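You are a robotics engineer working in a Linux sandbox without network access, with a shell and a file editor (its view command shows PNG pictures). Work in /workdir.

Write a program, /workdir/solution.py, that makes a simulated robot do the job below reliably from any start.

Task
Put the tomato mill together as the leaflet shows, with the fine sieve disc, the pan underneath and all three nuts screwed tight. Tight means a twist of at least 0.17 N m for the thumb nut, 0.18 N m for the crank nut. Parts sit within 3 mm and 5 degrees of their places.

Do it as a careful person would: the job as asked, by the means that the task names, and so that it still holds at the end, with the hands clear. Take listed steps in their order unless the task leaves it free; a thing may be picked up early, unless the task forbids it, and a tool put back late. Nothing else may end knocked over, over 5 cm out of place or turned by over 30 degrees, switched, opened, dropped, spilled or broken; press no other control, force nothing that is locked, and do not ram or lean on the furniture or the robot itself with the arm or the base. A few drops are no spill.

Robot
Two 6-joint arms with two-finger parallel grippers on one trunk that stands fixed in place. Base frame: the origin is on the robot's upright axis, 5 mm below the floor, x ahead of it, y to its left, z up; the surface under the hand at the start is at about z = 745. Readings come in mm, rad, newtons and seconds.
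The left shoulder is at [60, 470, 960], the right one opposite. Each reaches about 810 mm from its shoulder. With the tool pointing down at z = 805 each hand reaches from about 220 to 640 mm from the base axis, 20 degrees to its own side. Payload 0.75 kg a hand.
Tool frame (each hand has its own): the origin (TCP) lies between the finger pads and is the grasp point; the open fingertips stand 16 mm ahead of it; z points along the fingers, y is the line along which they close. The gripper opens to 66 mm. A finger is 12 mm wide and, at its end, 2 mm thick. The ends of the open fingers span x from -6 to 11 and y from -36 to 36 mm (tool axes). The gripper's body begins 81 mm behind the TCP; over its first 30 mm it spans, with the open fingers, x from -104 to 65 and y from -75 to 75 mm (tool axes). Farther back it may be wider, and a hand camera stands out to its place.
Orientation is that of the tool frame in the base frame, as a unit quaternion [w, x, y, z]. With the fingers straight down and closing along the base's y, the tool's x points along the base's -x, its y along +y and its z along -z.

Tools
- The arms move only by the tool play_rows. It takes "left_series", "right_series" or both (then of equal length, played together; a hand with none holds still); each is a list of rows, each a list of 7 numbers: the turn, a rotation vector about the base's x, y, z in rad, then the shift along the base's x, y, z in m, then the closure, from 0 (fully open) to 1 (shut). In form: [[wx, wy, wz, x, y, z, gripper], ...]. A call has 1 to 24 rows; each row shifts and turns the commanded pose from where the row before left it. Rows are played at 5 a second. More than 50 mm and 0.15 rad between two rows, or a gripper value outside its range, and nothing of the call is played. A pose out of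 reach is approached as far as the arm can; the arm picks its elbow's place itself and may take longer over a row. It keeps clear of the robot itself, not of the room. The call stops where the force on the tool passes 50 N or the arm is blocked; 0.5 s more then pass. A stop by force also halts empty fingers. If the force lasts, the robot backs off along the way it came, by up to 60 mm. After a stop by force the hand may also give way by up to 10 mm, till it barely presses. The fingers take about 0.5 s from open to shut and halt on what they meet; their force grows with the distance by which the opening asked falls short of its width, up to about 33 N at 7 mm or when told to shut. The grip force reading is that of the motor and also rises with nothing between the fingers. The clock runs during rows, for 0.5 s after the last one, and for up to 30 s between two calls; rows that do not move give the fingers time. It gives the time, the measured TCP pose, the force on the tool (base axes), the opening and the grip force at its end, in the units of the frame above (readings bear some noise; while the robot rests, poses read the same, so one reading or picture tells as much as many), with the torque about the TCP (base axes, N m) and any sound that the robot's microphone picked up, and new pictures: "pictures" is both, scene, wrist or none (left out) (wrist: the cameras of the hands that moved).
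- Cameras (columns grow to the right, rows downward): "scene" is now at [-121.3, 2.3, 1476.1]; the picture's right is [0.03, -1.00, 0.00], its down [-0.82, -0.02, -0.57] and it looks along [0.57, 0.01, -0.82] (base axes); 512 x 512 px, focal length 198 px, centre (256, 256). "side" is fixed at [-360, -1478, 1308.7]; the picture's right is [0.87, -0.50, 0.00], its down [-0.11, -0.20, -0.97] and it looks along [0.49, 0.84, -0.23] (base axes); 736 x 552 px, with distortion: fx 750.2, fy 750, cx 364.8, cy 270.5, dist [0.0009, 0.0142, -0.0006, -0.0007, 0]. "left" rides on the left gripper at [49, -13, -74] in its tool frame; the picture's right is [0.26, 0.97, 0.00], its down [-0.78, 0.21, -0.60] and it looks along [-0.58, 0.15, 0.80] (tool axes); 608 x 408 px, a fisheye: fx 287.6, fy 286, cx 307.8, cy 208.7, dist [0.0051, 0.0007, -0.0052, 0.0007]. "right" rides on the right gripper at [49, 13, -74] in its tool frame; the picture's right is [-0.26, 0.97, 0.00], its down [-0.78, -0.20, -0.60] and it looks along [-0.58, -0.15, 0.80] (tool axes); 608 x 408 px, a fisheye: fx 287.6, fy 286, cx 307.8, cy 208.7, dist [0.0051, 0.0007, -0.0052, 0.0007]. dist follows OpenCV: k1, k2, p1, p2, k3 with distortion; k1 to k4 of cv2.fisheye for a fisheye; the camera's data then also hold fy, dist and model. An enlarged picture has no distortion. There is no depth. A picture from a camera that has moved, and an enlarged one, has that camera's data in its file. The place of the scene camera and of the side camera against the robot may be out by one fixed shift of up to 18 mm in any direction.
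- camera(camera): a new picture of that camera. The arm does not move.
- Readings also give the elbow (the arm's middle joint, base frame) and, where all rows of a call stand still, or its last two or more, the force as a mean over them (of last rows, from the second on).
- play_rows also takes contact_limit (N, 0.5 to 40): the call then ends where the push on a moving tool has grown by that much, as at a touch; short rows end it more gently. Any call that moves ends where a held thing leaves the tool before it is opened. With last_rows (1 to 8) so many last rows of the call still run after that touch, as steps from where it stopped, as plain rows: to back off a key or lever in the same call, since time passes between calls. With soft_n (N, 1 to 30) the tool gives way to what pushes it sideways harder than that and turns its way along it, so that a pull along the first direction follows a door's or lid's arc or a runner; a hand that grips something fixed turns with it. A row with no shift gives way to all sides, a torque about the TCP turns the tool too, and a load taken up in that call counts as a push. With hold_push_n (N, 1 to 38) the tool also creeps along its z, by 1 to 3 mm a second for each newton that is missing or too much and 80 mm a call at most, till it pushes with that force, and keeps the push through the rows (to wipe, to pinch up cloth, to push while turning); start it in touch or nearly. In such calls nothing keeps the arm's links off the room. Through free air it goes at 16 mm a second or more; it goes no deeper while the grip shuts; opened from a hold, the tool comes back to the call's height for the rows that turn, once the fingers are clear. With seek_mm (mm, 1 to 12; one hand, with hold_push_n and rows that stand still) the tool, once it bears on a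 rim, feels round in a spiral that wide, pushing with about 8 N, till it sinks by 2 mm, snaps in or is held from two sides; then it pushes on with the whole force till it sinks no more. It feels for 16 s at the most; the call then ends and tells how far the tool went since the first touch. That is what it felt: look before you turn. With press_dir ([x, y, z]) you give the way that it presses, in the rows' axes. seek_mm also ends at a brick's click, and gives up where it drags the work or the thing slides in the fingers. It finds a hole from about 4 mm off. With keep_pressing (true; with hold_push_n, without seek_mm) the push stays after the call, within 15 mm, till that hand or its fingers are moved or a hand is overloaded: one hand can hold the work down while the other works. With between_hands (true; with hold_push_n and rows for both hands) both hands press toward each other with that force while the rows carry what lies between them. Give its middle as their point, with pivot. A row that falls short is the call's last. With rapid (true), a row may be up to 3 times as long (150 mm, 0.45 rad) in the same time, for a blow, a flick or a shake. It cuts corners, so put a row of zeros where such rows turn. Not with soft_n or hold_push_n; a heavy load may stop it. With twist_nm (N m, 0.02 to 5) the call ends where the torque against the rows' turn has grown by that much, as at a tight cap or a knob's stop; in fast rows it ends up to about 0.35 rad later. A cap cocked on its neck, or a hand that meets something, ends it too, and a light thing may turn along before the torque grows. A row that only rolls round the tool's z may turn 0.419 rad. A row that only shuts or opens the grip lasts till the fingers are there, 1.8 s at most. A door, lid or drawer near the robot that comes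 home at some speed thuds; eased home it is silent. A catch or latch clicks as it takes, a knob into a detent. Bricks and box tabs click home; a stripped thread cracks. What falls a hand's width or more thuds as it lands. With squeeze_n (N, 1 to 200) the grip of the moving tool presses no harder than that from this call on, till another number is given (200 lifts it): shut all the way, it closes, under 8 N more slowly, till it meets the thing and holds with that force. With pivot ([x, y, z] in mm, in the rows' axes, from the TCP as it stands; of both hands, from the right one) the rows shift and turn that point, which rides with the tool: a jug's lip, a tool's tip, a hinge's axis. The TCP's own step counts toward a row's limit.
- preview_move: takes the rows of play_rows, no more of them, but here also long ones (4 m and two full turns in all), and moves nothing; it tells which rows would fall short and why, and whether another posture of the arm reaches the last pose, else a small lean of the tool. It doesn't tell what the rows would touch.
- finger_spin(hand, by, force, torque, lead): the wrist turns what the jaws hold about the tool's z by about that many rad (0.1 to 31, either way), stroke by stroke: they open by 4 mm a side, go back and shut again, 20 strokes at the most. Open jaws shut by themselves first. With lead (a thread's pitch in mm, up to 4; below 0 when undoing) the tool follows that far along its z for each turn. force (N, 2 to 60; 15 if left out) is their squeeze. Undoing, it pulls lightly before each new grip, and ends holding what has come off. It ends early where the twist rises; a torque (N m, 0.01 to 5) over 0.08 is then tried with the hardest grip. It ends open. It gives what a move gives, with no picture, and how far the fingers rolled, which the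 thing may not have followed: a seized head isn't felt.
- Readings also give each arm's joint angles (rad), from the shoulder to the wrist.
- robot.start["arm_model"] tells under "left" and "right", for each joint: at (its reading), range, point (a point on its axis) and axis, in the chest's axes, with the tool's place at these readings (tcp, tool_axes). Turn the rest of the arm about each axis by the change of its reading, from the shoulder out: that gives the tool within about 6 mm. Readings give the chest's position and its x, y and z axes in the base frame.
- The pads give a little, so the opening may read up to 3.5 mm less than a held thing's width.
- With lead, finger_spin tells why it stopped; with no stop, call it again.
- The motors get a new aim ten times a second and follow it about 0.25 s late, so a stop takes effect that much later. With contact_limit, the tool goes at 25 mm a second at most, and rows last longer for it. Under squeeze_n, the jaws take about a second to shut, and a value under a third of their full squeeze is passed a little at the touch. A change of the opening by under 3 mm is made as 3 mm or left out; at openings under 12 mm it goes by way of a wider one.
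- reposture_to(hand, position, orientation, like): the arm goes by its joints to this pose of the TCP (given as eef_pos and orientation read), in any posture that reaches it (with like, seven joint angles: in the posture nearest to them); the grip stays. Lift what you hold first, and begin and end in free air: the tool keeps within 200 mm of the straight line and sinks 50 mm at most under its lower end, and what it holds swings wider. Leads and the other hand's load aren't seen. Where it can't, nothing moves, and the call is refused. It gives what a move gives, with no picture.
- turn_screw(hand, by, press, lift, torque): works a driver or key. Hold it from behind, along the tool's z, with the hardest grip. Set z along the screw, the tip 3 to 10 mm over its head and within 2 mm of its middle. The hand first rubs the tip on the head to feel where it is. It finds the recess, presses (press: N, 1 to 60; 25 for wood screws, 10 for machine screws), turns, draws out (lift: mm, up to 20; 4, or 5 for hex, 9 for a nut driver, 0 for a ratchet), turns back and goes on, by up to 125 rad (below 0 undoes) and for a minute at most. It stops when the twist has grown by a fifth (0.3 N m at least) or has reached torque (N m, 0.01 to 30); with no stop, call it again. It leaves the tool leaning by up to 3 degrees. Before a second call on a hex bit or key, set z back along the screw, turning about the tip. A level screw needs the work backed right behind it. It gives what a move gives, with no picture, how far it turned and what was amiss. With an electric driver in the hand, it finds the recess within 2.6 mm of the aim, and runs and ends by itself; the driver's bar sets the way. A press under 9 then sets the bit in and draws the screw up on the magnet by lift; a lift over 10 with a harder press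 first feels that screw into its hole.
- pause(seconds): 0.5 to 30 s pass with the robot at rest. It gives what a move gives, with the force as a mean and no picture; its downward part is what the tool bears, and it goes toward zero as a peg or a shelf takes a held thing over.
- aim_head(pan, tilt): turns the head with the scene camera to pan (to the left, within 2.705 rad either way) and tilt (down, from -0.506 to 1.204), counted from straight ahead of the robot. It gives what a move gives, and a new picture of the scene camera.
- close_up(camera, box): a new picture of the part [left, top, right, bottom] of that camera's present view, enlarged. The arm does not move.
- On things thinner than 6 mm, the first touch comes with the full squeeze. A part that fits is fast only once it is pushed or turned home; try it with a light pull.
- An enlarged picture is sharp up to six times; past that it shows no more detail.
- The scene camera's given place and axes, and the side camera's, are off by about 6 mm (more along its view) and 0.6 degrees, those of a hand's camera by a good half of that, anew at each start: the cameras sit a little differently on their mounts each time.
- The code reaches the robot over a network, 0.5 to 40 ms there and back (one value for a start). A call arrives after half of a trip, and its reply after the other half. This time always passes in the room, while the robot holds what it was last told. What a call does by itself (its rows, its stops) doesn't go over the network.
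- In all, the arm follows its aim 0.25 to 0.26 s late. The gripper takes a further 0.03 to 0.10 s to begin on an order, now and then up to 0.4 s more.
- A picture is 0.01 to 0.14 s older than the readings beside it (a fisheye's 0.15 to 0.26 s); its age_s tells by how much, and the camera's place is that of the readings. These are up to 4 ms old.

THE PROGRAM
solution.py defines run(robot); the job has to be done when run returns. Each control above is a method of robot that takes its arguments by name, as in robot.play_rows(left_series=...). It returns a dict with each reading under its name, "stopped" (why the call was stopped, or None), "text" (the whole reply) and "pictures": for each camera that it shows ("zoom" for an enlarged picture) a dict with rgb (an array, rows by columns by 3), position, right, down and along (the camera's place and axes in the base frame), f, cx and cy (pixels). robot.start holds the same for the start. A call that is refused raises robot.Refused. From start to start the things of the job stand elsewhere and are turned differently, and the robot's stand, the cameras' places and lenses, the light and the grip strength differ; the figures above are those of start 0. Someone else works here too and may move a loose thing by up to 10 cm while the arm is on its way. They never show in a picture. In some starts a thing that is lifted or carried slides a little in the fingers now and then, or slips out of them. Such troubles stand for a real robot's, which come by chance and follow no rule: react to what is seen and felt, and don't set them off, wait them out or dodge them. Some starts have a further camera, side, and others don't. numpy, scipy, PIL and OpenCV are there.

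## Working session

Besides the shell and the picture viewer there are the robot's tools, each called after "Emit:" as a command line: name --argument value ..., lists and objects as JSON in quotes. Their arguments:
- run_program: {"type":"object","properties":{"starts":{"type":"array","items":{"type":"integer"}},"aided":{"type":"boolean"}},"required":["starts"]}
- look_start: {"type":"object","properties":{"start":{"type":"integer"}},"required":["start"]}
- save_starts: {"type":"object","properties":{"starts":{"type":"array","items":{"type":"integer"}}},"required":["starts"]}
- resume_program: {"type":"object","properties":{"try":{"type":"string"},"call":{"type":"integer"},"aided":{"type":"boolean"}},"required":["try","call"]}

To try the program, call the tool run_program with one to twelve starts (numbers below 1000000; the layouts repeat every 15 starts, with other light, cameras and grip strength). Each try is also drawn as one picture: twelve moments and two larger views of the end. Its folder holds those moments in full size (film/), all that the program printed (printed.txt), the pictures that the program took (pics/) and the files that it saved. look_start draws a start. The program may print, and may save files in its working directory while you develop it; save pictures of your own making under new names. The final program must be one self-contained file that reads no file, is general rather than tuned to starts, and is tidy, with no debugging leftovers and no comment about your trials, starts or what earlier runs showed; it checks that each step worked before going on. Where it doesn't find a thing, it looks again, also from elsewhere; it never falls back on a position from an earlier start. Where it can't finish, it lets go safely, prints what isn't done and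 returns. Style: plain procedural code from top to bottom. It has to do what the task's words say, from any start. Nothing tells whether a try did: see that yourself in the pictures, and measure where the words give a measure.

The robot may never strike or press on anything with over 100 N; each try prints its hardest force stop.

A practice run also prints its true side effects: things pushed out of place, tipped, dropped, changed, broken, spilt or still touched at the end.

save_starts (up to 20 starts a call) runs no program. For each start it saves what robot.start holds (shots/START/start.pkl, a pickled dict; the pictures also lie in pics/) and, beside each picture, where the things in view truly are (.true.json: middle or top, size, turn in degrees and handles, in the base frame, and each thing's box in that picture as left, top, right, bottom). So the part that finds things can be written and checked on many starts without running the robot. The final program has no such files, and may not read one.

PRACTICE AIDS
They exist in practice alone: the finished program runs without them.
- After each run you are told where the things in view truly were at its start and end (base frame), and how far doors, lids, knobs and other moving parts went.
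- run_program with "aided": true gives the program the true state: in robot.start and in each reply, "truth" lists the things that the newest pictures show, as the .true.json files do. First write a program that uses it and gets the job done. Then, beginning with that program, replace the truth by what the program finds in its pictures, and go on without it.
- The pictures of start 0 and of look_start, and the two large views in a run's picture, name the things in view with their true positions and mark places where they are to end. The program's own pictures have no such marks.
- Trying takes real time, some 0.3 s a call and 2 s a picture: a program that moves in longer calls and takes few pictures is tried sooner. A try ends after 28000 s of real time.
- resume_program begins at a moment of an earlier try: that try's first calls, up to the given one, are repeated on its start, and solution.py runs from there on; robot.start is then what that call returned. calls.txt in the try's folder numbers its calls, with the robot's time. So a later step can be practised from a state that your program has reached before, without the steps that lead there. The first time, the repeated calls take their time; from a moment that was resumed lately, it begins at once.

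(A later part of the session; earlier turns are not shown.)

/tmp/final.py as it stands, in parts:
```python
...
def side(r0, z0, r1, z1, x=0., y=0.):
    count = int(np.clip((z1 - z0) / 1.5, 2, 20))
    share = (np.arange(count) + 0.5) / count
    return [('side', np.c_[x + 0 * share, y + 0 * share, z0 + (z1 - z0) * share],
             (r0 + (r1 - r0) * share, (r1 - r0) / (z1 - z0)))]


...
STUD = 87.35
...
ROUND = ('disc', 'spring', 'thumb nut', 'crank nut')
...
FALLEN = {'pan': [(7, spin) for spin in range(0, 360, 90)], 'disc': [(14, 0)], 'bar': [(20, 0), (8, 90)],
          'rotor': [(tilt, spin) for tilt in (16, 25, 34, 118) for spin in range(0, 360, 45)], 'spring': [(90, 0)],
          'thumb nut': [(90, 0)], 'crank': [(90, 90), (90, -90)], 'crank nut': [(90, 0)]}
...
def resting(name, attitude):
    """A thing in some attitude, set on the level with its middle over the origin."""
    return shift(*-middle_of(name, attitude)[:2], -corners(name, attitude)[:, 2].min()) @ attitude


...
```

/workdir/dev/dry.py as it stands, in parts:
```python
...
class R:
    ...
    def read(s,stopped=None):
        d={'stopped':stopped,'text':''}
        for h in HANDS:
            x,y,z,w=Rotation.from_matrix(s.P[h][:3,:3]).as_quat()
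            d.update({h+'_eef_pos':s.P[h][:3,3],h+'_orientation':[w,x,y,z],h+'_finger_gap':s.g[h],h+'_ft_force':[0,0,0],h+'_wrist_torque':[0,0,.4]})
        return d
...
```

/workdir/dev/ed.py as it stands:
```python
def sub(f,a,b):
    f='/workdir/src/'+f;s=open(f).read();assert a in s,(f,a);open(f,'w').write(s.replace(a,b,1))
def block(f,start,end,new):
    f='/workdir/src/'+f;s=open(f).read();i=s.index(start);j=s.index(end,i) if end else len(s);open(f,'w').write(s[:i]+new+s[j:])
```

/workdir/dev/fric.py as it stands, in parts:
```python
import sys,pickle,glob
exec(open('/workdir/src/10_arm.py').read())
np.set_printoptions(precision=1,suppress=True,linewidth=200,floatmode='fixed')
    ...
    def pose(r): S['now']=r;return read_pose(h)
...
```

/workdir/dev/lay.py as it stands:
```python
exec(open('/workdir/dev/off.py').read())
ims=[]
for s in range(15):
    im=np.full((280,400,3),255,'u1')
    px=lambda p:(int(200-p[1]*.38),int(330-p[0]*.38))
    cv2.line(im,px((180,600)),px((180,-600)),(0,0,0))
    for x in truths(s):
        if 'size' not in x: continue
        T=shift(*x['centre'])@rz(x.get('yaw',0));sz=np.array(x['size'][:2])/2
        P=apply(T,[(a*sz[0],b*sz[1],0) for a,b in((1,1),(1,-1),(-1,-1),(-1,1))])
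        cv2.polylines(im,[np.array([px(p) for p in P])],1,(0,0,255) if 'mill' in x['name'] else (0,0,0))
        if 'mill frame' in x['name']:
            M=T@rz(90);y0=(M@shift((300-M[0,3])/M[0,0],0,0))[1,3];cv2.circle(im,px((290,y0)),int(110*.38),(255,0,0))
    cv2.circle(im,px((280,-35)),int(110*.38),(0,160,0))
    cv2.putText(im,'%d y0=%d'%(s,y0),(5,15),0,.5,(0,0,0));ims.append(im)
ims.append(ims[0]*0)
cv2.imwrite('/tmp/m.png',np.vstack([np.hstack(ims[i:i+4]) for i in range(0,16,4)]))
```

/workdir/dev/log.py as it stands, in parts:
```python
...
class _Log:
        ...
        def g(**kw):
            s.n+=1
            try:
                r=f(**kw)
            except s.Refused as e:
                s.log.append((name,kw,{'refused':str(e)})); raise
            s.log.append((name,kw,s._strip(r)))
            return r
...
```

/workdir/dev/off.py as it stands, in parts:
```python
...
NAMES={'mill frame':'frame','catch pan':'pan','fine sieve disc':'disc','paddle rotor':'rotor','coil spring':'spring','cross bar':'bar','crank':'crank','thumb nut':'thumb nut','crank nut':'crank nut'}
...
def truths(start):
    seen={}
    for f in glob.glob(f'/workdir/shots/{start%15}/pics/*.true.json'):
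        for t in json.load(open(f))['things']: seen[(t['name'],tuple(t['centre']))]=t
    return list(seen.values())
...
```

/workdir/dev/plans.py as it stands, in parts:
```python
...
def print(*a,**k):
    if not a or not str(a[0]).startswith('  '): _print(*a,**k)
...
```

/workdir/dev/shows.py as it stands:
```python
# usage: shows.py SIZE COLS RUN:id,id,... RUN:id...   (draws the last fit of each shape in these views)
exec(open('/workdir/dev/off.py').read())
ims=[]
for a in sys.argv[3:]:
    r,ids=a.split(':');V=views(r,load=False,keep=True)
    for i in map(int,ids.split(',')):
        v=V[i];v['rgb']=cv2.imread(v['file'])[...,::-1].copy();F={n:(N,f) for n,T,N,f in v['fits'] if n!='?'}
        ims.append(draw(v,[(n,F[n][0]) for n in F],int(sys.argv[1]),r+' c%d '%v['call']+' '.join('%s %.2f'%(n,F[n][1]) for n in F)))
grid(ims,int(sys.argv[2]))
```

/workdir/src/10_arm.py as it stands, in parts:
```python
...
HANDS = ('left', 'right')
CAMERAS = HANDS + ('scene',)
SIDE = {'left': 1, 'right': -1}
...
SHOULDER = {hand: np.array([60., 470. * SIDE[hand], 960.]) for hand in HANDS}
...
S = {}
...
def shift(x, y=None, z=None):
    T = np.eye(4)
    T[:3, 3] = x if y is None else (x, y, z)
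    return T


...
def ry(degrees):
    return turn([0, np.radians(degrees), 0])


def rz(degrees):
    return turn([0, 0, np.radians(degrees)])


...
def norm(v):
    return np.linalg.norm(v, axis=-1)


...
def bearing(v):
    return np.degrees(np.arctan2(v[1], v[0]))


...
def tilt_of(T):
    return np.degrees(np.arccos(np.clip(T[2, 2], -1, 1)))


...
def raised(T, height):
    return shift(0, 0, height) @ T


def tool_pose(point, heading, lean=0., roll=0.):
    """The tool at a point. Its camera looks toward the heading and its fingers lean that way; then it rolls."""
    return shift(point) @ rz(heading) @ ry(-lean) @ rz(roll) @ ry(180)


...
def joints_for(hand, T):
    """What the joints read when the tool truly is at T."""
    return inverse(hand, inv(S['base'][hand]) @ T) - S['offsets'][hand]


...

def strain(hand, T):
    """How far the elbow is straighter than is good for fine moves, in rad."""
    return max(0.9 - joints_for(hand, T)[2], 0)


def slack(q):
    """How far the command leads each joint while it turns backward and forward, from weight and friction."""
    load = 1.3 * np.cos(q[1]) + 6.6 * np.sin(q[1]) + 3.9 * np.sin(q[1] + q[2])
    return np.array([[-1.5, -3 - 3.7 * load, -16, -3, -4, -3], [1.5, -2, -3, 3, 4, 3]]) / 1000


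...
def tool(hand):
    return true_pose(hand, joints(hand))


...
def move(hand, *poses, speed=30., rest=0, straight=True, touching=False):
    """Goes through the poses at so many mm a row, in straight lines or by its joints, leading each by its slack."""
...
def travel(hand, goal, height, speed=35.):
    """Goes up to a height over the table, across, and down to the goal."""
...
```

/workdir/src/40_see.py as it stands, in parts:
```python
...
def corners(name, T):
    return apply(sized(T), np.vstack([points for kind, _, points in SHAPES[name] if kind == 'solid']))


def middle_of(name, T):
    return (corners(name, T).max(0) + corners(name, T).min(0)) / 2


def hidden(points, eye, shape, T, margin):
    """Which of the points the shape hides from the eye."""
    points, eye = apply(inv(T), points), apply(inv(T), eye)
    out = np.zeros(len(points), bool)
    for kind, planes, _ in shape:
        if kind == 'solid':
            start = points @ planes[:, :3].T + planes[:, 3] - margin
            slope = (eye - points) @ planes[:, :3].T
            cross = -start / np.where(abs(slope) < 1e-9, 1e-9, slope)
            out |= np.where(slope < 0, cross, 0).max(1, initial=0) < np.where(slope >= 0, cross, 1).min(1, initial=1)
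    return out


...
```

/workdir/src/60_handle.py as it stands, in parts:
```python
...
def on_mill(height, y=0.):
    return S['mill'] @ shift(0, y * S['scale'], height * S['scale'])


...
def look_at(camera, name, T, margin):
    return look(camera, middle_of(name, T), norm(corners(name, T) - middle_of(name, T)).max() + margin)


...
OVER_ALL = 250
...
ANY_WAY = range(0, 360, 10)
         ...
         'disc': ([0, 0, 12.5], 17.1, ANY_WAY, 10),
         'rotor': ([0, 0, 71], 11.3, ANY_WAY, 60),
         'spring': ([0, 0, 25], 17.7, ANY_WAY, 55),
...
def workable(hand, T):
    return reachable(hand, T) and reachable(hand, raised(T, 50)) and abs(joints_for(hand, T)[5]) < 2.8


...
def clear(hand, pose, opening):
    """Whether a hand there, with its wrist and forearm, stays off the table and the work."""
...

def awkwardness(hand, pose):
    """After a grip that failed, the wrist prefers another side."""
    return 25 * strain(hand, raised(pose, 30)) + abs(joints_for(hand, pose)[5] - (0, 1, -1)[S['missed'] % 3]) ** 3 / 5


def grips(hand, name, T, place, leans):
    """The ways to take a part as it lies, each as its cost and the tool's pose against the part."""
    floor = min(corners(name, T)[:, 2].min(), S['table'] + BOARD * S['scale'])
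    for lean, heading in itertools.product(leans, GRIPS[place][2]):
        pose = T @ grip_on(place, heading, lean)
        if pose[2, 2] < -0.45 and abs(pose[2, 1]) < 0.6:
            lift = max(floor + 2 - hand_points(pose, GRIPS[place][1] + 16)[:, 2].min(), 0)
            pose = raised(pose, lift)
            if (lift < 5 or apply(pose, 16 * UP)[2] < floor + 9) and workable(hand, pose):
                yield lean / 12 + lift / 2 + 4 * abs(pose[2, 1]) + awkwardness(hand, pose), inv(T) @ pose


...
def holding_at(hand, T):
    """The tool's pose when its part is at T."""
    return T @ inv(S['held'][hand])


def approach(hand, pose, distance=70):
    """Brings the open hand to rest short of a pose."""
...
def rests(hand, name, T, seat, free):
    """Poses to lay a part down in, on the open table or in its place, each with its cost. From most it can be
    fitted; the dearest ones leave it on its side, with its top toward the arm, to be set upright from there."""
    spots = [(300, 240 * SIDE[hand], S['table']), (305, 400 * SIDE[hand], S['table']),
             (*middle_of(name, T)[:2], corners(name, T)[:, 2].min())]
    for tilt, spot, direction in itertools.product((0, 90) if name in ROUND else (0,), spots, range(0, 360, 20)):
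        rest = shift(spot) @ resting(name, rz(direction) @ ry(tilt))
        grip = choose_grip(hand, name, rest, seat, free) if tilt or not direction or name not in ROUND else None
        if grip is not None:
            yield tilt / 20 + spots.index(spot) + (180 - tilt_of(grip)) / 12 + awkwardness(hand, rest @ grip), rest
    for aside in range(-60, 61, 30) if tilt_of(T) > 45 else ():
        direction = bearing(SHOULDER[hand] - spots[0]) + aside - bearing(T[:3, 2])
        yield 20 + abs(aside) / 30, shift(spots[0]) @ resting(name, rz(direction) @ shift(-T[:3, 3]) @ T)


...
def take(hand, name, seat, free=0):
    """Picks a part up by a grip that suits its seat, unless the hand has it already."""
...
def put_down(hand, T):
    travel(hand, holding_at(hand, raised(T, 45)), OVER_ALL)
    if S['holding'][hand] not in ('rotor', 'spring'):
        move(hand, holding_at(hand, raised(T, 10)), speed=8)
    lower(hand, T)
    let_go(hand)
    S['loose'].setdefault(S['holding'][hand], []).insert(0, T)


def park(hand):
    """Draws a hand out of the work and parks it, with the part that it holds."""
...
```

```bash
cd /workdir && grep -n 'strain' src/*.py && python3 - <<'E'
exec(open('dev/ed.py').read())
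f='60_handle.py'
sub(f," if tilt or not direction or name not in ROUND else None","")
sub(f,"spots, range(0, 360, 20))","spots, range(0, 360, 30))")
block('10_arm.py','def strain(','def slack(','')
block(f,'def awkwardness(','def grips(','''def awkwardness(hand, pose, bend=0.9):
    """The cost of an elbow that is bent less than wanted, and of a rolled wrist.
    After a grip that failed, the wrist prefers another side."""
    q = joints_for(hand, raised(pose, 30))
    return 25 * max(bend - q[2], 0) + abs(q[5] - (0, 1, -1)[S['missed'] % 3]) ** 3 / 5


''')
sub(f,'''    """The ways to take a part as it lies, each as its cost and the tool's pose against the part."""
''','''    """The ways to take a part as it lies, each as its cost and the tool's pose against the part.
    The rotor is too heavy for a stretched arm."""
    bend = 1.25 if name == 'rotor' else 0.9
''')
sub(f,"4 * abs(pose[2, 1]) + awkwardness(hand, pose)","4 * abs(pose[2, 1]) + awkwardness(hand, pose, bend)")
sub(f,"11.3, ANY_WAY, 60)","11.3, ANY_WAY, 50)")
sub(f,'''    travel(hand, holding_at(hand, raised(T, 45)), OVER_ALL)
    if S['holding'][hand] not in ('rotor', 'spring'):''','''    if norm((holding_at(hand, T) - tool(hand))[:3, 3] * [6, 6, 1]) > 70:
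        travel(hand, holding_at(hand, raised(T, 45)), OVER_ALL)
    if S['holding'][hand] not in ('rotor', 'spring'):''')
E
sed -n '1,/^_lower=lower/p' dev/dry.py > dev/lay.py && cat >> dev/lay.py <<'E'
import time
slack=lambda q:np.zeros((2,6))
def lower(h,T): move(h,holding_at(h,T));return 0
def close_in(hand,name,T,grip):
    approach(hand,T@grip);return T
choose_grip=_cg
rng=np.random.default_rng(int(sys.argv[1]))
for case in range(int(sys.argv[2])):
    name=sys.argv[3:][case%len(sys.argv[3:])];hand='right';lay=rng.choice([7,7,7,*range(15)])
    S.update(scale=1.02, missed=0, stops=0, done=0, loose={}, tried={}, fitted={}, held={}, holding={}, width={})
    S.update({'taken from': {}, 'let go': []},table=740,mill=shift(288,-45,740)@rz(-98))
    seats={'rotor':(on_mill(79),26),'spring':(on_mill(113),78),'bar':(on_mill(145.7),42),'thumb nut':(on_mill(164.4,STUD),0),'crank':(shift(on_mill(158)[:3,3])@rz(rng.uniform(0,90)),31),'crank nut':(on_mill(180),0)}
    robot=R()
    S.update(robot=robot,now=robot.start,closure=dict.fromkeys(HANDS,0.),base=dict.fromkeys(CAMERAS,np.eye(4)),offsets=dict.fromkeys(HANDS,np.zeros(6)),lag={h:np.zeros(6) for h in HANDS})
    p=[t['centre'][:2] for t in truths(lay) if NAMES.get(t['name'])==name][0]+rng.normal(0,20,2)
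    tilt,spin=(FALLEN[name]+[(0,0)]+[(180,0)]*('nut' in name))[rng.integers(len(FALLEN[name])+1+('nut' in name))];d=rng.uniform(0,360)
    if name=='crank': d=rng.normal(0,25)-spin
    if name=='bar': d=rng.normal(0,15)-spin
    T=shift(*p,749.8)@resting(name,rz(d)@ry(tilt)@rz(spin));S['loose'][name]=[T]
    b=io.StringIO();EXT.clear();t0=time.time();res=''
    with contextlib.redirect_stdout(b):
        for k in range(5):
            try: take(hand,name,*seats[name]);res='ok';break
            except Trouble as e:
                res=str(e)
                if 'anew' not in res: break
                park(hand)
    L=[l for l in b.getvalue().split('\n')]
    print(name,lay,p.astype(int),tilt,spin,int(d),'|',k,res,'|',*[l.split(name)[1].replace(' tilt','') for l in L if 'lay out' in l],'|',*['%s/%s'%(l.split(name)[1].split()[0],l.split('[')[1].split()[2]) for l in L if 'at grip' in l],EXT or '',round(time.time()-t0),flush=True)
E
(timeout 500 python3 dev/lay.py 1 24 crank crank crank bar > /tmp/a.txt 2>&1 & timeout 500 python3 dev/lay.py 2 24 rotor spring 'thumb nut' rotor > /tmp/b.txt 2>&1; wait); cat /tmp/a.txt /tmp/b.txt | cut -c1-220
```

```text
src/10_arm.py:155:def strain(hand, T):
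src/60_handle.py:179:    return 25 * strain(hand, raised(pose, 30)) + abs(joints_for(hand, pose)[5] - (0, 1, -1)[S['missed'] % 3]) ** 3 / 5
crank 5 [ 527 -396] 90 -90 101 | 1 ok |  8.2 [325.9 -225.0 740.0 yaw 30.0 0.0 (0.0 0.0)] 50 | 50/1.6 0/2.06  1
crank 1 [ 595 -222] 0 0 13 | 0 ok | | 15/0.92  0
crank 11 [ 535 -293] 90 90 -97 | 1 ok |  8.8 [550.4 -267.2 749.8 yaw 60.0 0.0 (0.0 0.0)] 50 | 50/1.75 0/1.2  1
bar 13 [ 508 -165] 20 0 15 | 0 the bar cannot be taken as it lies | |  0
crank 10 [ 607 -323] 0 0 5 | 0 ok | | 10/0.97  0
crank 2 [ 611 -187] 90 90 -73 | 1 ok |  13.1 [270.2 -240.0 740.0 yaw 180.0 0.0 (0.0 0.0)] 50 | 50/1.01 5/2.22  1
crank 9 [ 590 -231] 90 -90 72 | 2 ok |  31.3 [266.8 -235.4 750.6 yaw -166.2 90.0 (13.6 -55.6)] 90  8.1 [325.9 -225.0 740.0 yaw 30.0 0.0 (0.0 0.0)] 50 | 90/0.94 50/2.22 0/2.06  2
bar 11 [ 472 -251] 20 0 -7 | 0 the bar cannot be taken as it lies | |  0
crank 6 [ 625 -242] 0 0 -12 | 0 ok | | 20/0.93  0
crank 5 [ 539 -370] 90 90 -97 | 1 ok |  8.7 [565.1 -355.4 749.8 yaw 30.0 0.0 (0.0 0.0)] 50 | 50/1.74 0/1.29  1
crank 13 [ 568 -221] 90 90 -101 | 1 ok |  9.3 [594.2 -206.2 749.8 yaw 30.0 0.0 (0.0 0.0)] 50 | 50/1.57 10/0.98  1
bar 9 [ 476 -187] 8 90 -94 | 0 ok | | 0/1.48  0
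crank 11 [ 550 -287] 90 -90 52 | 1 ok |  12.5 [575.9 -272.1 749.8 yaw 30.0 0.0 (0.0 0.0)] 70 | 70/0.93 0/1.04  1
crank 5 [ 536 -366] 0 0 -29 | 0 ok | | 0/1.33  0
crank 2 [ 606 -228] 90 90 -78 | 1 ok |  9.8 [621.2 -202.2 749.8 yaw 60.0 0.0 (0.0 0.0)] 50 | 50/1. 20/1.  1
bar 10 [ 535 -274] 20 0 -33 | 0 the bar cannot be taken as it lies | |  0
crank 3 [ 515 -268] 90 -90 111 | 1 ok |  8.2 [325.9 -225.0 740.0 yaw 30.0 0.0 (0.0 0.0)] 50 | 50/1.38 0/2.06  1
crank 2 [ 643 -220] 90 -90 52 | 3 ok |  35.2 [326.4 -214.5 750.6 yaw 73.8 90.0 (-55.0 16.0)] 110  34.3 [266.8 -235.4 750.6 yaw -166.2 90.0 (13.6 -55.6)] 95  8.1 [325.9 -225.0 740.0 yaw 30.0 0.0 (0.0 0.0)] 50 | 110/0.91 9
crank 7 [ 617 -124] 90 90 -68 | 1 ok |  19.7 [285.0 -265.9 740.0 yaw -120.0 0.0 (0.0 0.0)] 60 | 60/0.69 0/2.29  1
bar 10 [ 522 -259] 20 0 9 | 0 the bar cannot be taken as it lies | |  0
crank 5 [ 471 -357] 0 0 -25 | 0 ok | | 0/1.66  0
crank 7 [ 614 -137] 90 90 -76 | 1 ok |  13.2 [270.2 -240.0 740.0 yaw 180.0 0.0 (0.0 0.0)] 50 | 50/0.93 5/2.22  1
crank 12 [ 582 -255] 0 0 -23 | 0 ok | | 5/0.89  0
bar 3 [ 445 -203] 8 90 -90 | 0 ok | | 0/1.65  0
rotor 12 [ 605 -190] 25 0 216 | 0 ok | | 0/1.36  0
spring 11 [ 604 -342] 0 0 236 | 0 ok | | 0/0.98  0
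thumb nut 2 [ 459 -153] 0 0 152 | 0 ok | | 0/1.34  0
rotor 0 [ 603 -197] 34 180 67 | 0 ok | | 50/1.04  0
rotor 2 [ 633 -122] 25 135 114 | 0 ok | | 50/1.24  0
spring 13 [ 607 -268] 0 0 37 | 0 ok | | 5/0.93  0
thumb nut 14 [ 504 -112] 90 0 231 | 0 ok | | 50/1.66  0
rotor 5 [ 581 -300] 25 225 157 | 0 ok | | 0/1.56  0
rotor 5 [ 548 -299] 118 225 249 | 1 ok |  10.6 [300.0 -240.0 740.7 yaw 0.0 0.0 (0.0 0.0)] 75 | 75/1.85 0/2.15  11
spring 8 [ 644 -385] 90 0 13 | 1 ok |  18.3 [283.4 -240.0 749.0 yaw 0.0 90.0 (57.3 0.0)] 100 | 100/0.95 50/1.67  10
thumb nut 6 [ 464 -117] 180 0 138 | 4 the thumb nut had to be laid out anew |  37.6 [300.0 -240.0 753.5 yaw 0.0 180.0 (0.0 -0.0)] 140  36.3 [300.0 -240.0 753.5 yaw 180.0 180.0 (-0.0 -0.0)] 140  39.9 [300.0 -240.0 753.5 y
rotor 9 [ 614 -143] 0 0 70 | 0 ok | | 40/1.32  0
rotor 14 [ 640 -143] 16 225 299 | 0 ok | | 45/1.25  0
spring 3 [ 544 -289] 90 0 181 | 0 ok | | 50/1.9  0
thumb nut 5 [ 388 -217] 180 0 182 | 1 ok |  29.2 [381.4 -217.4 761.8 yaw -140.0 90.0 (57.3 0.0)] 140 | 140/1.07 45/1.11  12
rotor 6 [ 659 -120] 118 315 15 | 4 the rotor had to be laid out anew |  48.6 [338.5 -236.8 789.9 yaw 148.8 118.0 (-49.1 -12.1)] 165  36.6 [321.3 -224.9 789.9 yaw 178.8 118.0 (-36.5 -35.0)] 120  34.2 [321.3 -224.9 789.9 y
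rotor 11 [ 597 -215] 25 45 106 | 0 ok | | 30/1.27  0
spring 5 [ 566 -396] 90 0 160 | 0 ok | | 50/1.92  0
thumb nut 1 [ 464 -117] 90 0 188 | 1 ok |  22.0 [293.0 -244.3 752.0 yaw 40.0 90.0 (49.6 28.6)] 95 | 95/1.2 45/1.49  10
rotor 8 [ 587 -224] 16 0 108 | 0 ok | | 25/1.31  0
rotor 1 [ 629 -116] 34 180 21 | 1 ok |  16.5 [298.6 -240.0 740.7 yaw -30.0 0.0 (0.0 0.0)] 80 | 80/1.02 0/2.16  9
spring 9 [ 626 -234] 90 0 66 | 1 ok |  21.0 [283.4 -240.0 749.0 yaw 0.0 90.0 (57.3 0.0)] 110 | 110/0.88 50/1.67  9
thumb nut 7 [480 -85] 0 0 285 | 0 ok | | 5/1.05  0
rotor 1 [ 654 -119] 16 45 91 | 0 ok | | 50/0.95  0
```

```bash
cd /workdir && python3 - <<'E'
exec(open('dev/ed.py').read())
f='60_handle.py'
sub(f,"yield 20 + abs(aside) / 30","yield 60 + abs(aside) / 10")
sub(f,"yield tilt / 20 + spots.index(spot) + (180 - tilt_of(grip)) / 12 + awkwardness(hand, rest @ grip), rest","yield (tilt + 180 - tilt_of(grip)) / 12 + 2 * spots.index(spot) + awkwardness(hand, rest @ grip), rest")
sub(f,"[2] < floor + 9)","[2] < floor + 10.5)")
E
(timeout 500 python3 dev/lay.py 3 60 crank crank crank bar > /tmp/a.txt 2>&1 & timeout 500 python3 dev/lay.py 2 60 rotor spring 'thumb nut' rotor > /tmp/b.txt 2>&1; wait); cat /tmp/a.txt /tmp/b.txt | grep -c ok;  cat /tmp/a.txt /tmp/b.txt | grep -v '[01] ok' | cut -c1-260; cat /tmp/a.txt | grep '^crank 7 .* 0 0 ' | cut -c1-200; python3 dev/dry.py 2>&1 | sed 's/.*| dic/dic/' | cut -c1-200
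```

```text
101
crank 7 [ 655 -111] 90 -90 82 | 4 the crank had to be laid out anew |  83.3 [284.7 -205.7 750.6 yaw 133.8 90.0 (-41.4 -39.6)] 105  74.3 [284.7 -205.7 750.6 yaw 133.8 90.0 (-41.4 -39.6)] 75  74.3 [284.7 -205.7 750.6 yaw 133.8 90.0 (-41.4 -39.6)] 75  74.3 [284.7
crank 1 [ 608 -184] 90 -90 80 | 4 the crank had to be laid out anew |  74.1 [284.7 -205.7 750.6 yaw 133.8 90.0 (-41.4 -39.6)] 85  74.3 [284.7 -205.7 750.6 yaw 133.8 90.0 (-41.4 -39.6)] 75  74.3 [284.7 -205.7 750.6 yaw 133.8 90.0 (-41.4 -39.6)] 75  74.3 [284.7 
bar 7 [524 -66] 20 0 13 | 0 the bar cannot be taken as it lies | |  0
crank 7 [ 636 -116] 90 -90 97 | 4 the crank had to be laid out anew |  77.9 [284.7 -205.7 750.6 yaw 133.8 90.0 (-41.4 -39.6)] 105  74.3 [284.7 -205.7 750.6 yaw 133.8 90.0 (-41.4 -39.6)] 75  74.3 [284.7 -205.7 750.6 yaw 133.8 90.0 (-41.4 -39.6)] 75  74.3 [284.7
bar 6 [ 548 -187] 20 0 -5 | 0 the bar cannot be taken as it lies | |  0
thumb nut 6 [ 464 -117] 180 0 138 | 4 the thumb nut had to be laid out anew |  81.6 [300.0 -240.0 753.5 yaw 0.0 180.0 (0.0 -0.0)] 140  78.3 [300.0 -240.0 753.5 yaw 180.0 180.0 (-0.0 -0.0)] 140  81.9 [300.0 -240.0 753.5 yaw 0.0 180.0 (-0.0 -0.0)] 180  86.6 [300
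rotor 6 [ 659 -120] 118 315 15 | 4 the rotor had to be laid out anew |  90.6 [338.5 -236.8 789.9 yaw 148.8 118.0 (-49.1 -12.1)] 165  76.6 [321.3 -224.9 789.9 yaw 178.8 118.0 (-36.5 -35.0)] 120  74.2 [321.3 -224.9 789.9 yaw 178.8 118.0 (-36.5 -35.0)] 110  74.2 
thumb nut 7 [471 -32] 180 0 256 | 4 the thumb nut had to be laid out anew |  82.0 [300.0 -240.0 753.5 yaw -90.0 180.0 (0.0 -0.0)] 140  86.6 [300.0 -240.0 753.5 yaw 63.4 180.0 (0.0 -0.0)] 170  78.3 [300.0 -240.0 753.5 yaw 0.0 180.0 (-0.0 -0.0)] 140  81.9 [300.0
thumb nut 1 [467 -83] 180 0 15 | 4 the thumb nut had to be laid out anew |  81.7 [300.0 -240.0 753.5 yaw -90.0 180.0 (0.0 -0.0)] 140  75.4 [300.0 -240.0 753.5 yaw -116.6 180.0 (-0.0 -0.0)] 140  78.4 [300.0 -240.0 753.5 yaw 90.0 180.0 (-0.0 -0.0)] 140  79.0 [30
thumb nut 7 [475 -44] 180 0 321 | 4 the thumb nut had to be laid out anew |  81.9 [300.0 -240.0 753.5 yaw 0.0 180.0 (0.0 -0.0)] 140  78.4 [300.0 -240.0 753.5 yaw -90.0 180.0 (-0.0 -0.0)] 140  81.0 [300.0 -240.0 753.5 yaw 180.0 180.0 (-0.0 -0.0)] 180  75.3 [300
spring 7 [ 697 -164] 90 0 129 | 0 the spring cannot be taken as it lies | |  8
thumb nut 9 [ 438 -107] 180 0 96 | 4 the thumb nut had to be laid out anew |  81.6 [300.0 -240.0 753.5 yaw 0.0 180.0 (0.0 -0.0)] 140  75.3 [300.0 -240.0 753.5 yaw 180.0 180.0 (-0.0 -0.0)] 140  75.3 [300.0 -240.0 753.5 yaw -172.9 180.0 (-0.0 -0.0)] 140  75.3 [3
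rotor 7 [624 -44] 118 0 65 | 0 the rotor cannot be taken as it lies | |  8
crank 7 [ 669 -132] 0 0 25 | 1 ok |  5.6 [300.0 -210.2 740.0 yaw 90.0 0.0 (0.0 0.0)] 30 | 30/0.91 10/2.19  1
crank 7 [ 653 -131] 0 0 14 | 1 ok |  4.8 [300.0 -210.2 740.0 yaw 90.0 0.0 (0.0 0.0)] 25 | 25/0.91 10/2.19  1
crank 7 [ 607 -104] 0 0 -48 | 1 ok |  3.4 [329.8 -240.0 740.0 yaw 0.0 0.0 (0.0 0.0)] 25 | 25/0.91 0/2.09  1
crank 7 [ 667 -144] 0 0 -2 | 1 ok |  5.6 [315.0 -214.1 740.0 yaw 60.0 0.0 (0.0 0.0)] 30 | 30/0.96 10/2.18  1
crank 7 [ 617 -104] 0 0 -76 | 1 ok |  5.7 [329.8 -240.0 740.0 yaw 0.0 0.0 (0.0 0.0)] 35 | 35/1. 0/2.09  1
Still running in the background as job /tmp/bash_jobs.1000/740443d38c6c (pid 11750).
```

```bash
cd /workdir && sleep 120; tail -n 18 /tmp/bash_jobs.1000/740443d38c6c/stdout | cut -c1-200; sed -n '1,/^choose_grip=_cg/p' dev/lay.py > /tmp/l2.py; cat >> /tmp/l2.py <<'E'
S.update(scale=1.02, missed=0, stops=0, done=0, loose={}, tried={}, fitted={}, held={}, holding={}, width={})
S.update({'taken from': {}, 'let go': []},table=740,mill=shift(288,-50,740)@rz(-98))
seats={'rotor':(on_mill(79),26),'spring':(on_mill(113),78),'bar':(on_mill(145.7),42),'thumb nut':(on_mill(164.4,STUD),0),'crank':(shift(on_mill(158)[:3,3])@rz(45),31),'crank nut':(on_mill(180),0)}
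robot=R();hand='right'
S.update(robot=robot,now=robot.start,closure=dict.fromkeys(HANDS,0.),base=dict.fromkeys(CAMERAS,np.eye(4)),offsets=dict.fromkeys(HANDS,np.zeros(6)),lag={h:np.zeros(6) for h in HANDS})
for spot in ((300,-240),(305,-400),(320,-320),(450,-250)):
  print(spot)
  for lean in (30,40,50,60):
    s=''
    for h in range(-180,180,10):
        b=bearing(np.array(spot)-SHOULDER[hand][:2])
        P=[tool_pose([*spot,755],b+h,lean,r) for r in (0,)]
        s+='.' if not workable(hand,P[0]) else 'o' if clear(hand,P[0],36) else 'x'
    print(lean,s[:18],s[18:])
E
python3 /tmp/l2.py
```

```text
crank 7 [ 667 -144] 0 0 -2 | 1 ok |  5.6 [315.0 -214.1 740.0 yaw 60.0 0.0 (0.0 0.0)] 30 | 30/0.96 10/2.18  1
crank 7 [ 617 -104] 0 0 -76 | 1 ok |  5.7 [329.8 -240.0 740.0 yaw 0.0 0.0 (0.0 0.0)] 35 | 35/1. 0/2.09  1
dic 0 1.47 | ror 30 1.29 | spg 5 1.00 | bar 0 1.35 | tht 0 1.34 | tht 0 1.61 | crk 5 1.01 | crt 0 1.81
dic 0 1.58 | ror 40 1.27 | spg 15 1.03 | bar 0 1.12 | tht 0 1.10 | tht 0 1.41 | crk 15 1.04 | crt 0 1.66
dic 0 1.65 | ror 45 1.25 | spg 25 0.98 | bar 0 1.06 | tht 0 1.24 | tht 0 1.43 | crk 20 0.92 | crt 0 1.56
dic 0 1.54 | ror 20 1.30 | spg 0 1.01 | bar 0 1.56 | tht 0 1.60 | tht 0 1.80 | crk 0 1.07 | crt 0 1.96
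dic 0 1.33 | ror 40 1.32 | spg 15 1.03 | bar 0 1.19 | tht 0 1.22 | tht 0 1.48 | crk 10 0.90 | crt 0 1.69
dic 0 1.10 | ror 10 1.35 | spg 0 1.36 | bar 0 1.79 | tht 0 1.80 | tht 0 2.01 | crk 0 1.40 | crt 0 2.18
dic 0 1.54 | ror 40 1.23 | spg 25 0.95 | bar 0 1.08 | tht 0 1.29 | tht 0 1.45 | crk 20 0.91 | crt 0 1.56
dic 0 1.98 | ror 50 0.88 | spg 40 0.90 | bar 40 0.87 | tht 10 1.00 | tht 0 1.00 | crank NONE | crk 0 2.09 | crk 0 2.06 | crk 10 2.18 | crk 5 2.14 | crk 10 2.21 | crk 5 2.20 | crk 5 2.22 | crk 5 2.22 |
7 823 ['Trying again, as the crank had to be laid out anew.'] {}
dic 0 1.37 | ror 25 1.30 | spg 5 1.03 | bar 0 1.48 | tht 0 1.53 | tht 0 1.74 | crk 0 0.95 | crt 0 1.91
dic 0 1.62 | ror 35 1.25 | spg 15 1.02 | bar 0 1.22 | tht 0 1.28 | tht 0 1.52 | crk 10 0.90 | crt 0 1.71
dic 0 1.29 | ror 35 1.32 | spg 15 1.03 | bar 0 1.29 | tht 0 1.39 | tht 0 1.59 | crk 10 0.94 | crt 0 1.74
dic 0 1.24 | ror 20 1.32 | spg 0 1.11 | bar 0 1.57 | tht 0 1.58 | tht 0 1.80 | crk 0 1.15 | crt 0 1.99
dic 0 1.37 | ror 40 1.33 | spg 15 1.05 | bar 0 1.22 | tht 0 1.24 | tht 0 1.51 | crk 10 0.94 | crt 0 1.72
dic 0 1.54 | ror 40 1.23 | spg 20 1.02 | bar 0 1.10 | tht 15 1.08 | tht 0 1.43 | crk 15 0.92 | crt 0 1.63
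dic 0 1.53 | ror 45 1.22 | spg 25 1.02 | bar 0 1.00 | tht 0 1.10 | tht 0 1.35 | crk 20 0.93 | crt 0 1.54
(300, -240)
30 ....xxxxxxxxxxx... ....xxxxxxxxxxx...
40 .....xxxxxxxxx.... .....xxxxxxxxx....
50 .....xxxxxxx...... .......xxxxxxx....
60 .....xxxxx........ .........ooooo....
(305, -400)
30 ......xxxxxxxx.... .....xxxxxxxx.....
40 .......xxx........ .........xxx......
50 .................. ..................
60 .................. ..................
(320, -320)
30 .....xxxxxxxxxx... ....xxxxxxxxxx....
40 .....xxxxxxxx..... ......xxxxxxxx....
50 ......xxxxx....... ........xxxxx.....
60 .................. ..................
(450, -250)
30 ...xxxxxxxxxxxx... ....xxxxxxxxxxxx..
40 ...xxxxxxxxxxxxx.. ...xxxxxxxxxxxxx..
50 .....xxxxxxxxxx... ....xxxxxxxxxx....
60 .......xxxxxxx.... .....ooooooo......
```

```bash
cd /workdir && sed -i '/^for spot in ((300/,$d' /tmp/l2.py; cat >> /tmp/l2.py <<'E'
name='thumb nut';seat,free=seats[name];width=23.6
T=shift(464,-117,749.8)@resting(name,ry(180))
options = sorted(grips(hand, name, T, name, range(0, 181, 5)), key=lambda option: option[0])
options = [(cost, grip) for cost, grip in options if clear(hand, T @ grip, width + 16)]
print(sorted({round(180-tilt_of(g)) for c,g in options}))
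options=list({round(180-tilt_of(g)):g for c,g in options[::-1]}.values())
for spot in ((300,-240),(300,-280),(320,-320),(305,-400),(464,-117)):
    s=t=''
    for d in range(0,360,10):
        rest = shift(*spot,740) @ resting(name, rz(d) @ ry(90))
        s+='.' if choose_grip(hand,name,rest,seat,free) is None else 'o'
        G=[rest @ rz(90 - bearing(g[:3, 1]))@g for g in options]
        G=[P for P in G if P[2,2]<0 and workable(hand,P)]
        t+='.' if not G else 'o' if any(clear(hand,P,width+12) for P in G) else 'x'
    print(spot);print(s);print(t)
E
python3 /tmp/l2.py
```

```text
[135, 140, 145, 150, 155, 160, 165, 170, 175, 180]
(300, -240)
ooooo....................ooooooooooo
..........ooooooooo........xxxxxxxx.
(300, -280)
ooooooo..................ooooooooooo
.x.....x...oooooo..........xxxxxxx..
(320, -320)
ooooooooooo.............oooooooooooo
x.....x...oooooo...........xxxxxx...
(305, -400)
oooooooooooo.............ooooooooooo
....xxx..........................xxx
(464, -117)
......................ooooooooooooo.
xxx....ooooooo.................xxxxx
```

```bash
cd /workdir && python3 - <<'E'
exec(open('dev/ed.py').read())
f='60_handle.py'
sub(f,"""    spots = [(300, 240 * SIDE[hand], S['table']), (305, 400 * SIDE[hand], S['table']),
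""","""    x = max(358 - radius_of(name, T), 300)
    spots = [(x, 260 * SIDE[hand], S['table']), (x, 380 * SIDE[hand], S['table']),
""")
sub(f,"norm(corners(name, T) - middle_of(name, T)).max() + margin","radius_of(name, T) + margin")
sub('40_see.py',"def hidden(","""def radius_of(name, T):
    return norm(corners(name, T) - middle_of(name, T)).max()


def hidden(""")
sub(f,"spots, range(0, 360, 30))","spots, range(0, 360, 20))")
sub(f,"for aside in range(-60, 61, 30) if tilt_of(T) > 45 else ():","for aside in (70, 90, 110, 130) if tilt_of(T) > 45 else ():")
sub(f,"spots[0]) + aside - bearing","spots[0]) - aside * SIDE[hand] - bearing")
sub(f,"yield 60 + abs(aside) / 10,","yield 60,")
sub(f,"with its top toward the arm,","with its top away from the mill,")
E
(timeout 560 python3 dev/lay.py 3 90 crank crank crank bar 'crank nut' > /tmp/a.txt 2>&1 & timeout 560 python3 dev/lay.py 2 60 rotor spring 'thumb nut' rotor > /tmp/b.txt 2>&1; wait); cat /tmp/a.txt /tmp/b.txt | grep -c ok;  cat /tmp/a.txt /tmp/b.txt | grep -v '[01] ok' | cut -c1-200
```

```text
143
crank 7 [ 574 -106] 90 -90 48 | 2 ok |  70.8 [286.9 -287.4 750.6 yaw -100.1 90.0 (56.4 -10.0)] 110  8.0 [335.8 -240.8 740.0 yaw 40.0 0.0 (0.0 0.0)] 50 | 110/0.95 50/1.67 0/2.07  3
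crank 7 [ 640 -159] 90 -90 65 | 2 ok |  73.1 [287.6 -287.4 750.6 yaw -100.1 90.0 (56.4 -10.1)] 120  8.0 [335.8 -240.8 740.0 yaw 40.0 0.0 (0.0 0.0)] 50 | 120/0.92 50/1.67 0/2.07  3
bar 7 [545 -91] 0 0 38 | 0 the bar cannot be taken as it lies | |  1
crank 12 [ 609 -217] 90 -90 65 | 2 ok |  69.1 [287.6 -287.4 750.6 yaw -100.1 90.0 (56.4 -10.1)] 100  8.0 [335.8 -240.8 740.0 yaw 40.0 0.0 (0.0 0.0)] 50 | 100/0.94 50/1.67 0/2.07  3
crank 7 [ 628 -124] 90 -90 86 | 2 ok |  74.1 [278.8 -273.4 750.6 yaw -140.4 90.0 (36.6 -44.1)] 100  8.1 [334.0 -240.8 740.0 yaw 40.0 0.0 (0.0 0.0)] 50 | 100/0.93 50/1.96 0/2.08  3
bar 13 [ 546 -164] 20 0 -2 | 0 the bar cannot be taken as it lies | |  1
crank 7 [ 620 -122] 90 -90 75 | 2 ok |  73.5 [288.6 -287.3 750.6 yaw -100.3 90.0 (56.4 -10.2)] 120  8.0 [335.8 -240.8 740.0 yaw 40.0 0.0 (0.0 0.0)] 50 | 120/0.88 50/1.67 0/2.07  3
bar 14 [ 568 -211] 20 0 11 | 0 the bar cannot be taken as it lies | |  1
bar 7 [ 559 -112] 20 0 15 | 0 the bar cannot be taken as it lies | |  1
rotor 6 [ 659 -120] 118 315 15 | 0 the rotor cannot be taken as it lies | |  12
spring 7 [ 697 -164] 90 0 129 | 0 the spring cannot be taken as it lies | |  13
rotor 7 [624 -44] 118 0 65 | 0 the rotor cannot be taken as it lies | |  12
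```

```bash
cd /workdir && grep -H 'FITTED pan' runs/041_start*/out.txt | sed 's/runs.041_start//;s/.out.txt//;s/ FITTED pan//' | cut -c1-120; grep -E 'rotor|Trying' runs/041_start35/out.txt | cut -c1-150 | head -40
```

```text
32:237   [0.0 -1.8 10.0 yaw -0.1 tilt -0.2 -0.3] [ 1.8 -0.2 -0.5]
32:279   [1.3 -0.6 10.1 yaw 0.1 tilt -0.3 -0.3] [ 0.8  1.2 -0.6]
33:210   [0.0 4.3 9.9 yaw 0.1 tilt -0.1 -0.1] [-4.3  0.3 -0.2]
33:246   [1.4 0.6 9.9 yaw 0.4 tilt -0.1 -0.2] [-0.5  1.5 -0.3]
34:182   [-1.5 0.7 10.1 yaw 0.6 tilt -0.2 -0.1] [-0.6 -1.6 -0.5]
35:260   [3.3 -0.1 9.9 yaw -0.1 tilt -0.3 -0.3] [0.3 3.3 0.1]
35:301   [0.7 0.4 10.2 yaw 0.2 tilt -0.3 -0.2] [-0.4  0.7 -0.1]
36:268   [2.4 -2.8 10.5 yaw -0.3 tilt -0.5 -0.2] [ 3.3  1.6 -0.9]
36:318   [0.2 -0.3 10.0 yaw 0.2 tilt 0.1 -0.4] [ 0.3  0.1 -0.4]
37:213   [2.6 0.6 10.1 yaw 0.3 tilt 0.1 -0.4] [-0.2  2.6 -0.6]
37:252   [1.3 0.2 9.8 yaw 0.8 tilt 0.1 -0.5] [ 0.   1.3 -0.3]
38:213   [2.1 0.8 9.7 yaw -1.3 tilt -0.1 -0.0] [-0.4  2.2  0.1]
38:255   [1.2 1.3 9.8 yaw -0.2 tilt -0.3 0.1] [-1.1  1.4  0.1]
38:290   [0.5 -0.8 9.9 yaw -0.7 tilt -0.2 -0.0] [ 0.9  0.4 -0.1]
39:272   [-2.3 -0.4 10.0 yaw 0.5 tilt -0.0 -0.3] [-0.2 -2.4 -0.2]
39:319   [1.3 -2.0 9.9 yaw 0.2 tilt 0.1 -0.4] [ 2.3  0.7 -0.2]
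39:361   [0.2 -0.0 9.8 yaw -0.3 tilt 0.2 -0.4] [ 0.1  0.2 -0. ]
40:212   [1.1 1.3 9.9 yaw -0.3 tilt -0.4 -0.1] [-1.   1.4 -0.3]
41:274   [2.8 -2.1 10.0 yaw 1.1 tilt -0.2 -0.2] [ 2.1  2.8 -0.4]
41:311   [1.4 0.9 9.9 yaw -0.1 tilt -0.3 -0.3] [-0.9  1.4 -0.2]
42:247   [0.1 -3.0 10.4 yaw 0.1 tilt -0.2 -0.3] [ 2.9 -0.5 -0.5]
42:290   [-0.4 -1.0 10.2 yaw 0.0 tilt -0.3 -0.3] [ 0.9 -0.6 -0.2]
43:209   [1.1 -0.9 10.5 yaw -0.1 tilt -0.5 -0.2] [ 1.1  1.  -0.6]
58   search rotor [(0.67, [563, -281], 0), (0.27, [433, -194], 0), (0.27, [498, -201], 0)]
170 Trying again, as the left arm stopped: stopped in row 9 (left hand): the held thing left the tool; the commanded pose is now the measured one.
260 Trying again, as the pan does not sit in its place.
359   see rotor [104] 0.73 0.73 0.72 [565.1 -280.5 752.9 yaw -10.5 tilt 0.1 0.0]
361   see rotor [104, 105] 0.57 0.57 0.50 0.57 [565.8 -281.7 750.4 yaw -11.1 tilt 0.1 0.1]
361   see rotor [105] 0.67 [565.6 -281.9 750.6 yaw -10.5 tilt 0.2 0.1]
370   at grip rotor 0 [ 0.33  0.87  0.95  0.06  1.42 -0.02] [0.7 0.7 0.4]
381   see rotor [108, 109] 0.24 0.25 [-0.8 -1.4 127.2 yaw 125.8 tilt 0.1 0.9]
381   see rotor [108, 109] 0.22 0.24 0.25 [-0.8 -1.7 126.8 yaw 126.0 tilt -0.1 1.2]
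381   held rotor [-0.4 1.0 -1.2 yaw 0.1 tilt 1.2 -0.5] 11.0
381 Trying again, as the rotor does not sit in the fingers as it should.
408   see rotor [120, 121] 0.24 0.27 [0.9 -0.5 126.2 yaw 125.8 tilt 0.1 1.0]
408   see rotor [120, 121] 0.23 0.21 0.29 [3.1 -3.4 123.0 yaw 125.8 tilt -2.3 4.6]
408   held rotor [-3.7 1.0 -4.0 yaw -0.0 tilt 5.0 -0.7] 11.0
408 Trying again, as the rotor does not sit in the fingers as it should.
431   see rotor [122, 123] 0.18 0.41 [551.2 -287.5 765.1 yaw -12.5 tilt 9.7 4.0]
431   see rotor [122, 123] 0.45 0.30 0.76 [551.8 -288.5 761.1 yaw -12.8 tilt 8.4 5.1]
431   held rotor [-10.6 -9.2 -14.4 yaw -1.9 tilt 7.2 6.6] 11.0
462   see rotor [132] 0.13 0.13 0.10 [581.8 -265.2 750.4 yaw -4.5 tilt 0.1 0.2]
462 Trying again, as the rotor is not where it was expected.
490   search rotor [(0.33, [473, -329], 0), (0.31, [469, -353], 0), (0.27, [493, -366], 0)]
490   search rotor [(0.58, [538, -294], 27), (0.42, [449, -254], 37), (0.39, [429, -351], 36)]
500   see rotor [147, 148] 0.54 0.53 [538.6 -294.7 746.3 yaw -14.5 tilt -25.4 8.0]
500   inspect rotor [147, 148] 0.54 0.0 [538.6 -294.7 746.3 yaw -14.5 tilt -25.4 8.0] 28
500   search rotor [(0.36, [713, 0], 0), (0.35, [757, -1], 0), (0.33, [737, 0], 0)]
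500   search rotor [(0.58, [538, -294], 27), (0.42, [293, 22], 31), (0.42, [449, -254], 37)]
505   search rotor [(0.26, [498, -341], 0), (0.26, [518, -347], 0), (0.24, [487, -301], 0)]
505   search rotor [(0.63, [536, -294], 26), (0.4, [553, -376], 24), (0.38, [495, -202], 117)]
514   see rotor [150, 151] 0.54 0.56 [538.4 -294.6 746.5 yaw -14.6 tilt -25.1 7.9]
514   inspect rotor [150, 151] 0.54 0.0 [538.4 -294.6 746.5 yaw -14.6 tilt -25.1 7.9] 27
514   search rotor [(0.3, [379, -366], 0), (0.25, [622, -69], 0), (0.25, [520, -349], 0)]
514   search rotor [(0.62, [536, -294], 26), (0.38, [556, -379], 24), (0.36, [523, -293], 16)]
519   search rotor [(0.34, [489, -366], 0), (0.29, [464, -360], 0), (0.28, [545, -390], 0)]
519   search rotor [(0.62, [535, -293], 26), (0.4, [495, -359], 32), (0.37, [608, -388], 129)]
519   search rotor [(0.34, [489, -366], 0), (0.27, [464, -361], 0), (0.26, [574, 78], 0)]
519   search rotor [(0.62, [535, -293], 26), (0.44, [675, 64], 37), (0.41, [559, -410], 37)]
524   search rotor [(0.3, [471, -332], 0), (0.3, [486, -241], 0), (0.27, [521, -330], 0)]
524   search rotor [(0.48, [543, -340], 127), (0.44, [550, -292], 34), (0.43, [521, -296], 32)]
534   see rotor [154, 155] 0.21 0.21 [557.6 -341.8 787.0 yaw -70.7 tilt 40.3 9.3]
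534   inspect rotor [154, 155] 0.21 0.0 [557.6 -341.8 787.0 yaw -70.7 tilt 40.3 9.3] 134
```

```bash
cd /workdir && grep -E 'rotor|Trying' runs/041_start35/out.txt | cut -c1-150 | sed -n 41,70p | grep -v search; head -8 runs/041_start35/out.txt | cut -c1-150; sed -n '/^35[0-9] /,/^382/p' runs/041_start35/out.txt | grep frame | head -4; python3 dev/shows.py 380 4 41_35:104,105,108,109,122,147,148,150
```

```text
544   see rotor [156, 157] 0.60 0.59 [538.3 -294.3 746.7 yaw -14.1 tilt -25.5 7.9]
544   inspect rotor [156, 157] 0.6 0.0 [538.3 -294.3 746.7 yaw -14.1 tilt -25.5 7.9] 28
551   see rotor [158] 0.74 0.74 0.73 [537.7 -292.7 748.6 yaw -14.1 tilt -25.3 7.7]
553   see rotor [158, 159] 0.61 0.61 0.41 0.62 [538.7 -294.3 746.4 yaw -14.9 tilt -25.2 7.6]
553   see rotor [159] 0.83 [537.3 -294.0 747.4 yaw -14.4 tilt -25.2 7.7]
555   at grip rotor 0 [ 0.51  0.52  1.76 -0.57  0.7   1.21] [ 0.4  0.2 -1. ]
559 Trying again, as the right arm stopped: stopped in row 3 (right hand): the held thing left the tool; the commanded pose is now the measured one.
594   see rotor [174, 175] 0.73 0.73 [499.0 -292.9 745.5 yaw -3.3 tilt 6.6 4.4]
594   inspect rotor [174, 175] 0.73 0.0 [499.0 -292.9 745.5 yaw -3.3 tilt 6.6 4.4] 8
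600   see rotor [176] 0.75 0.75 0.75 [498.0 -292.0 747.7 yaw -3.0 tilt 6.6 4.3]
602   see rotor [176, 177] 0.68 0.68 0.66 0.66 [498.4 -292.7 746.3 yaw -3.4 tilt 6.6 4.3]
602   see rotor [177] 0.77 [498.3 -292.9 746.9 yaw -3.2 tilt 6.6 4.4]
604   at grip rotor 0 [ 0.37  0.75  1.2   0.03  1.41 -0.29] [ 0.6  0.1 -1.1]
615   see rotor [180, 181] 0.61 0.60 [0.2 -0.4 128.3 yaw 116.4 tilt -0.3 0.0]
615   held rotor [0.1 -0.5 0.0 yaw 0.2 tilt 0.1 0.2] 10.9
618   see rotor [182, 183] 0.65 0.65 [0.9 -0.5 109.3 yaw 116.2 tilt -0.1 0.0]
618   held rotor [-0.0 0.1 0.5 yaw -0.0 tilt 0.1 -0.1] 10.9
641   see rotor [186, 187] 0.71 0.71 [0.3 -0.0 82.4 yaw 116.3 tilt -0.2 0.2]
641   FITTED rotor [0.3 -0.0 82.4 yaw 116.3 tilt -0.2 0.2] [ 0.5 -0.3  1.2]
1216   see rotor [320, 321] 0.69 0.68 [0.3 -0.0 82.5 yaw 115.6 tilt -0.3 -0.1]
1280 Trying again, as the crank nut is not where it was expected.
52   calib 158 [-0.051 -0.13 ] 738.1751903804686
58   search frame [(0.59, [526, -70], 0), (0.2, [456, -63], 0), (0.16, [499, -112], 0)]
58   mill 0.7 [523.1 -72.3 738.7 yaw -8.0 tilt 0.0 0.0] 1.0425625917061623
58   search pan [(0.78, [642, 271], 0), (0.46, [519, 63], 0), (0.44, [643, -227], 0)]
58   search disc [(0.77, [639, 117], 0), (0.73, [494, 138], 0), (0.36, [361, -615], 0)]
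58   search bar [(0.94, [452, -316], 0), (0.55, [462, -258], 0), (0.47, [436, -402], 0)]
58   search rotor [(0.67, [563, -281], 0), (0.27, [433, -194], 0), (0.27, [498, -201], 0)]
58   search spring [(0.66, [565, -424], 0), (0.35, [534, -371], 0), (0.35, [493, -371], 0)]
350   see frame [100] 0.76 0.76 [278.7 -43.5 737.9 yaw -93.1 tilt 0.0 0.1]
351   see frame [101] 0.43 0.43 [278.2 -43.3 737.9 yaw -93.1 tilt 0.0 0.1]
378   see frame [106] 0.76 0.76 [278.7 -43.5 737.9 yaw -93.1 tilt 0.0 0.1]
379   see frame [107] 0.55 0.56 [278.0 -43.4 737.9 yaw -93.1 tilt 0.0 0.1]
```

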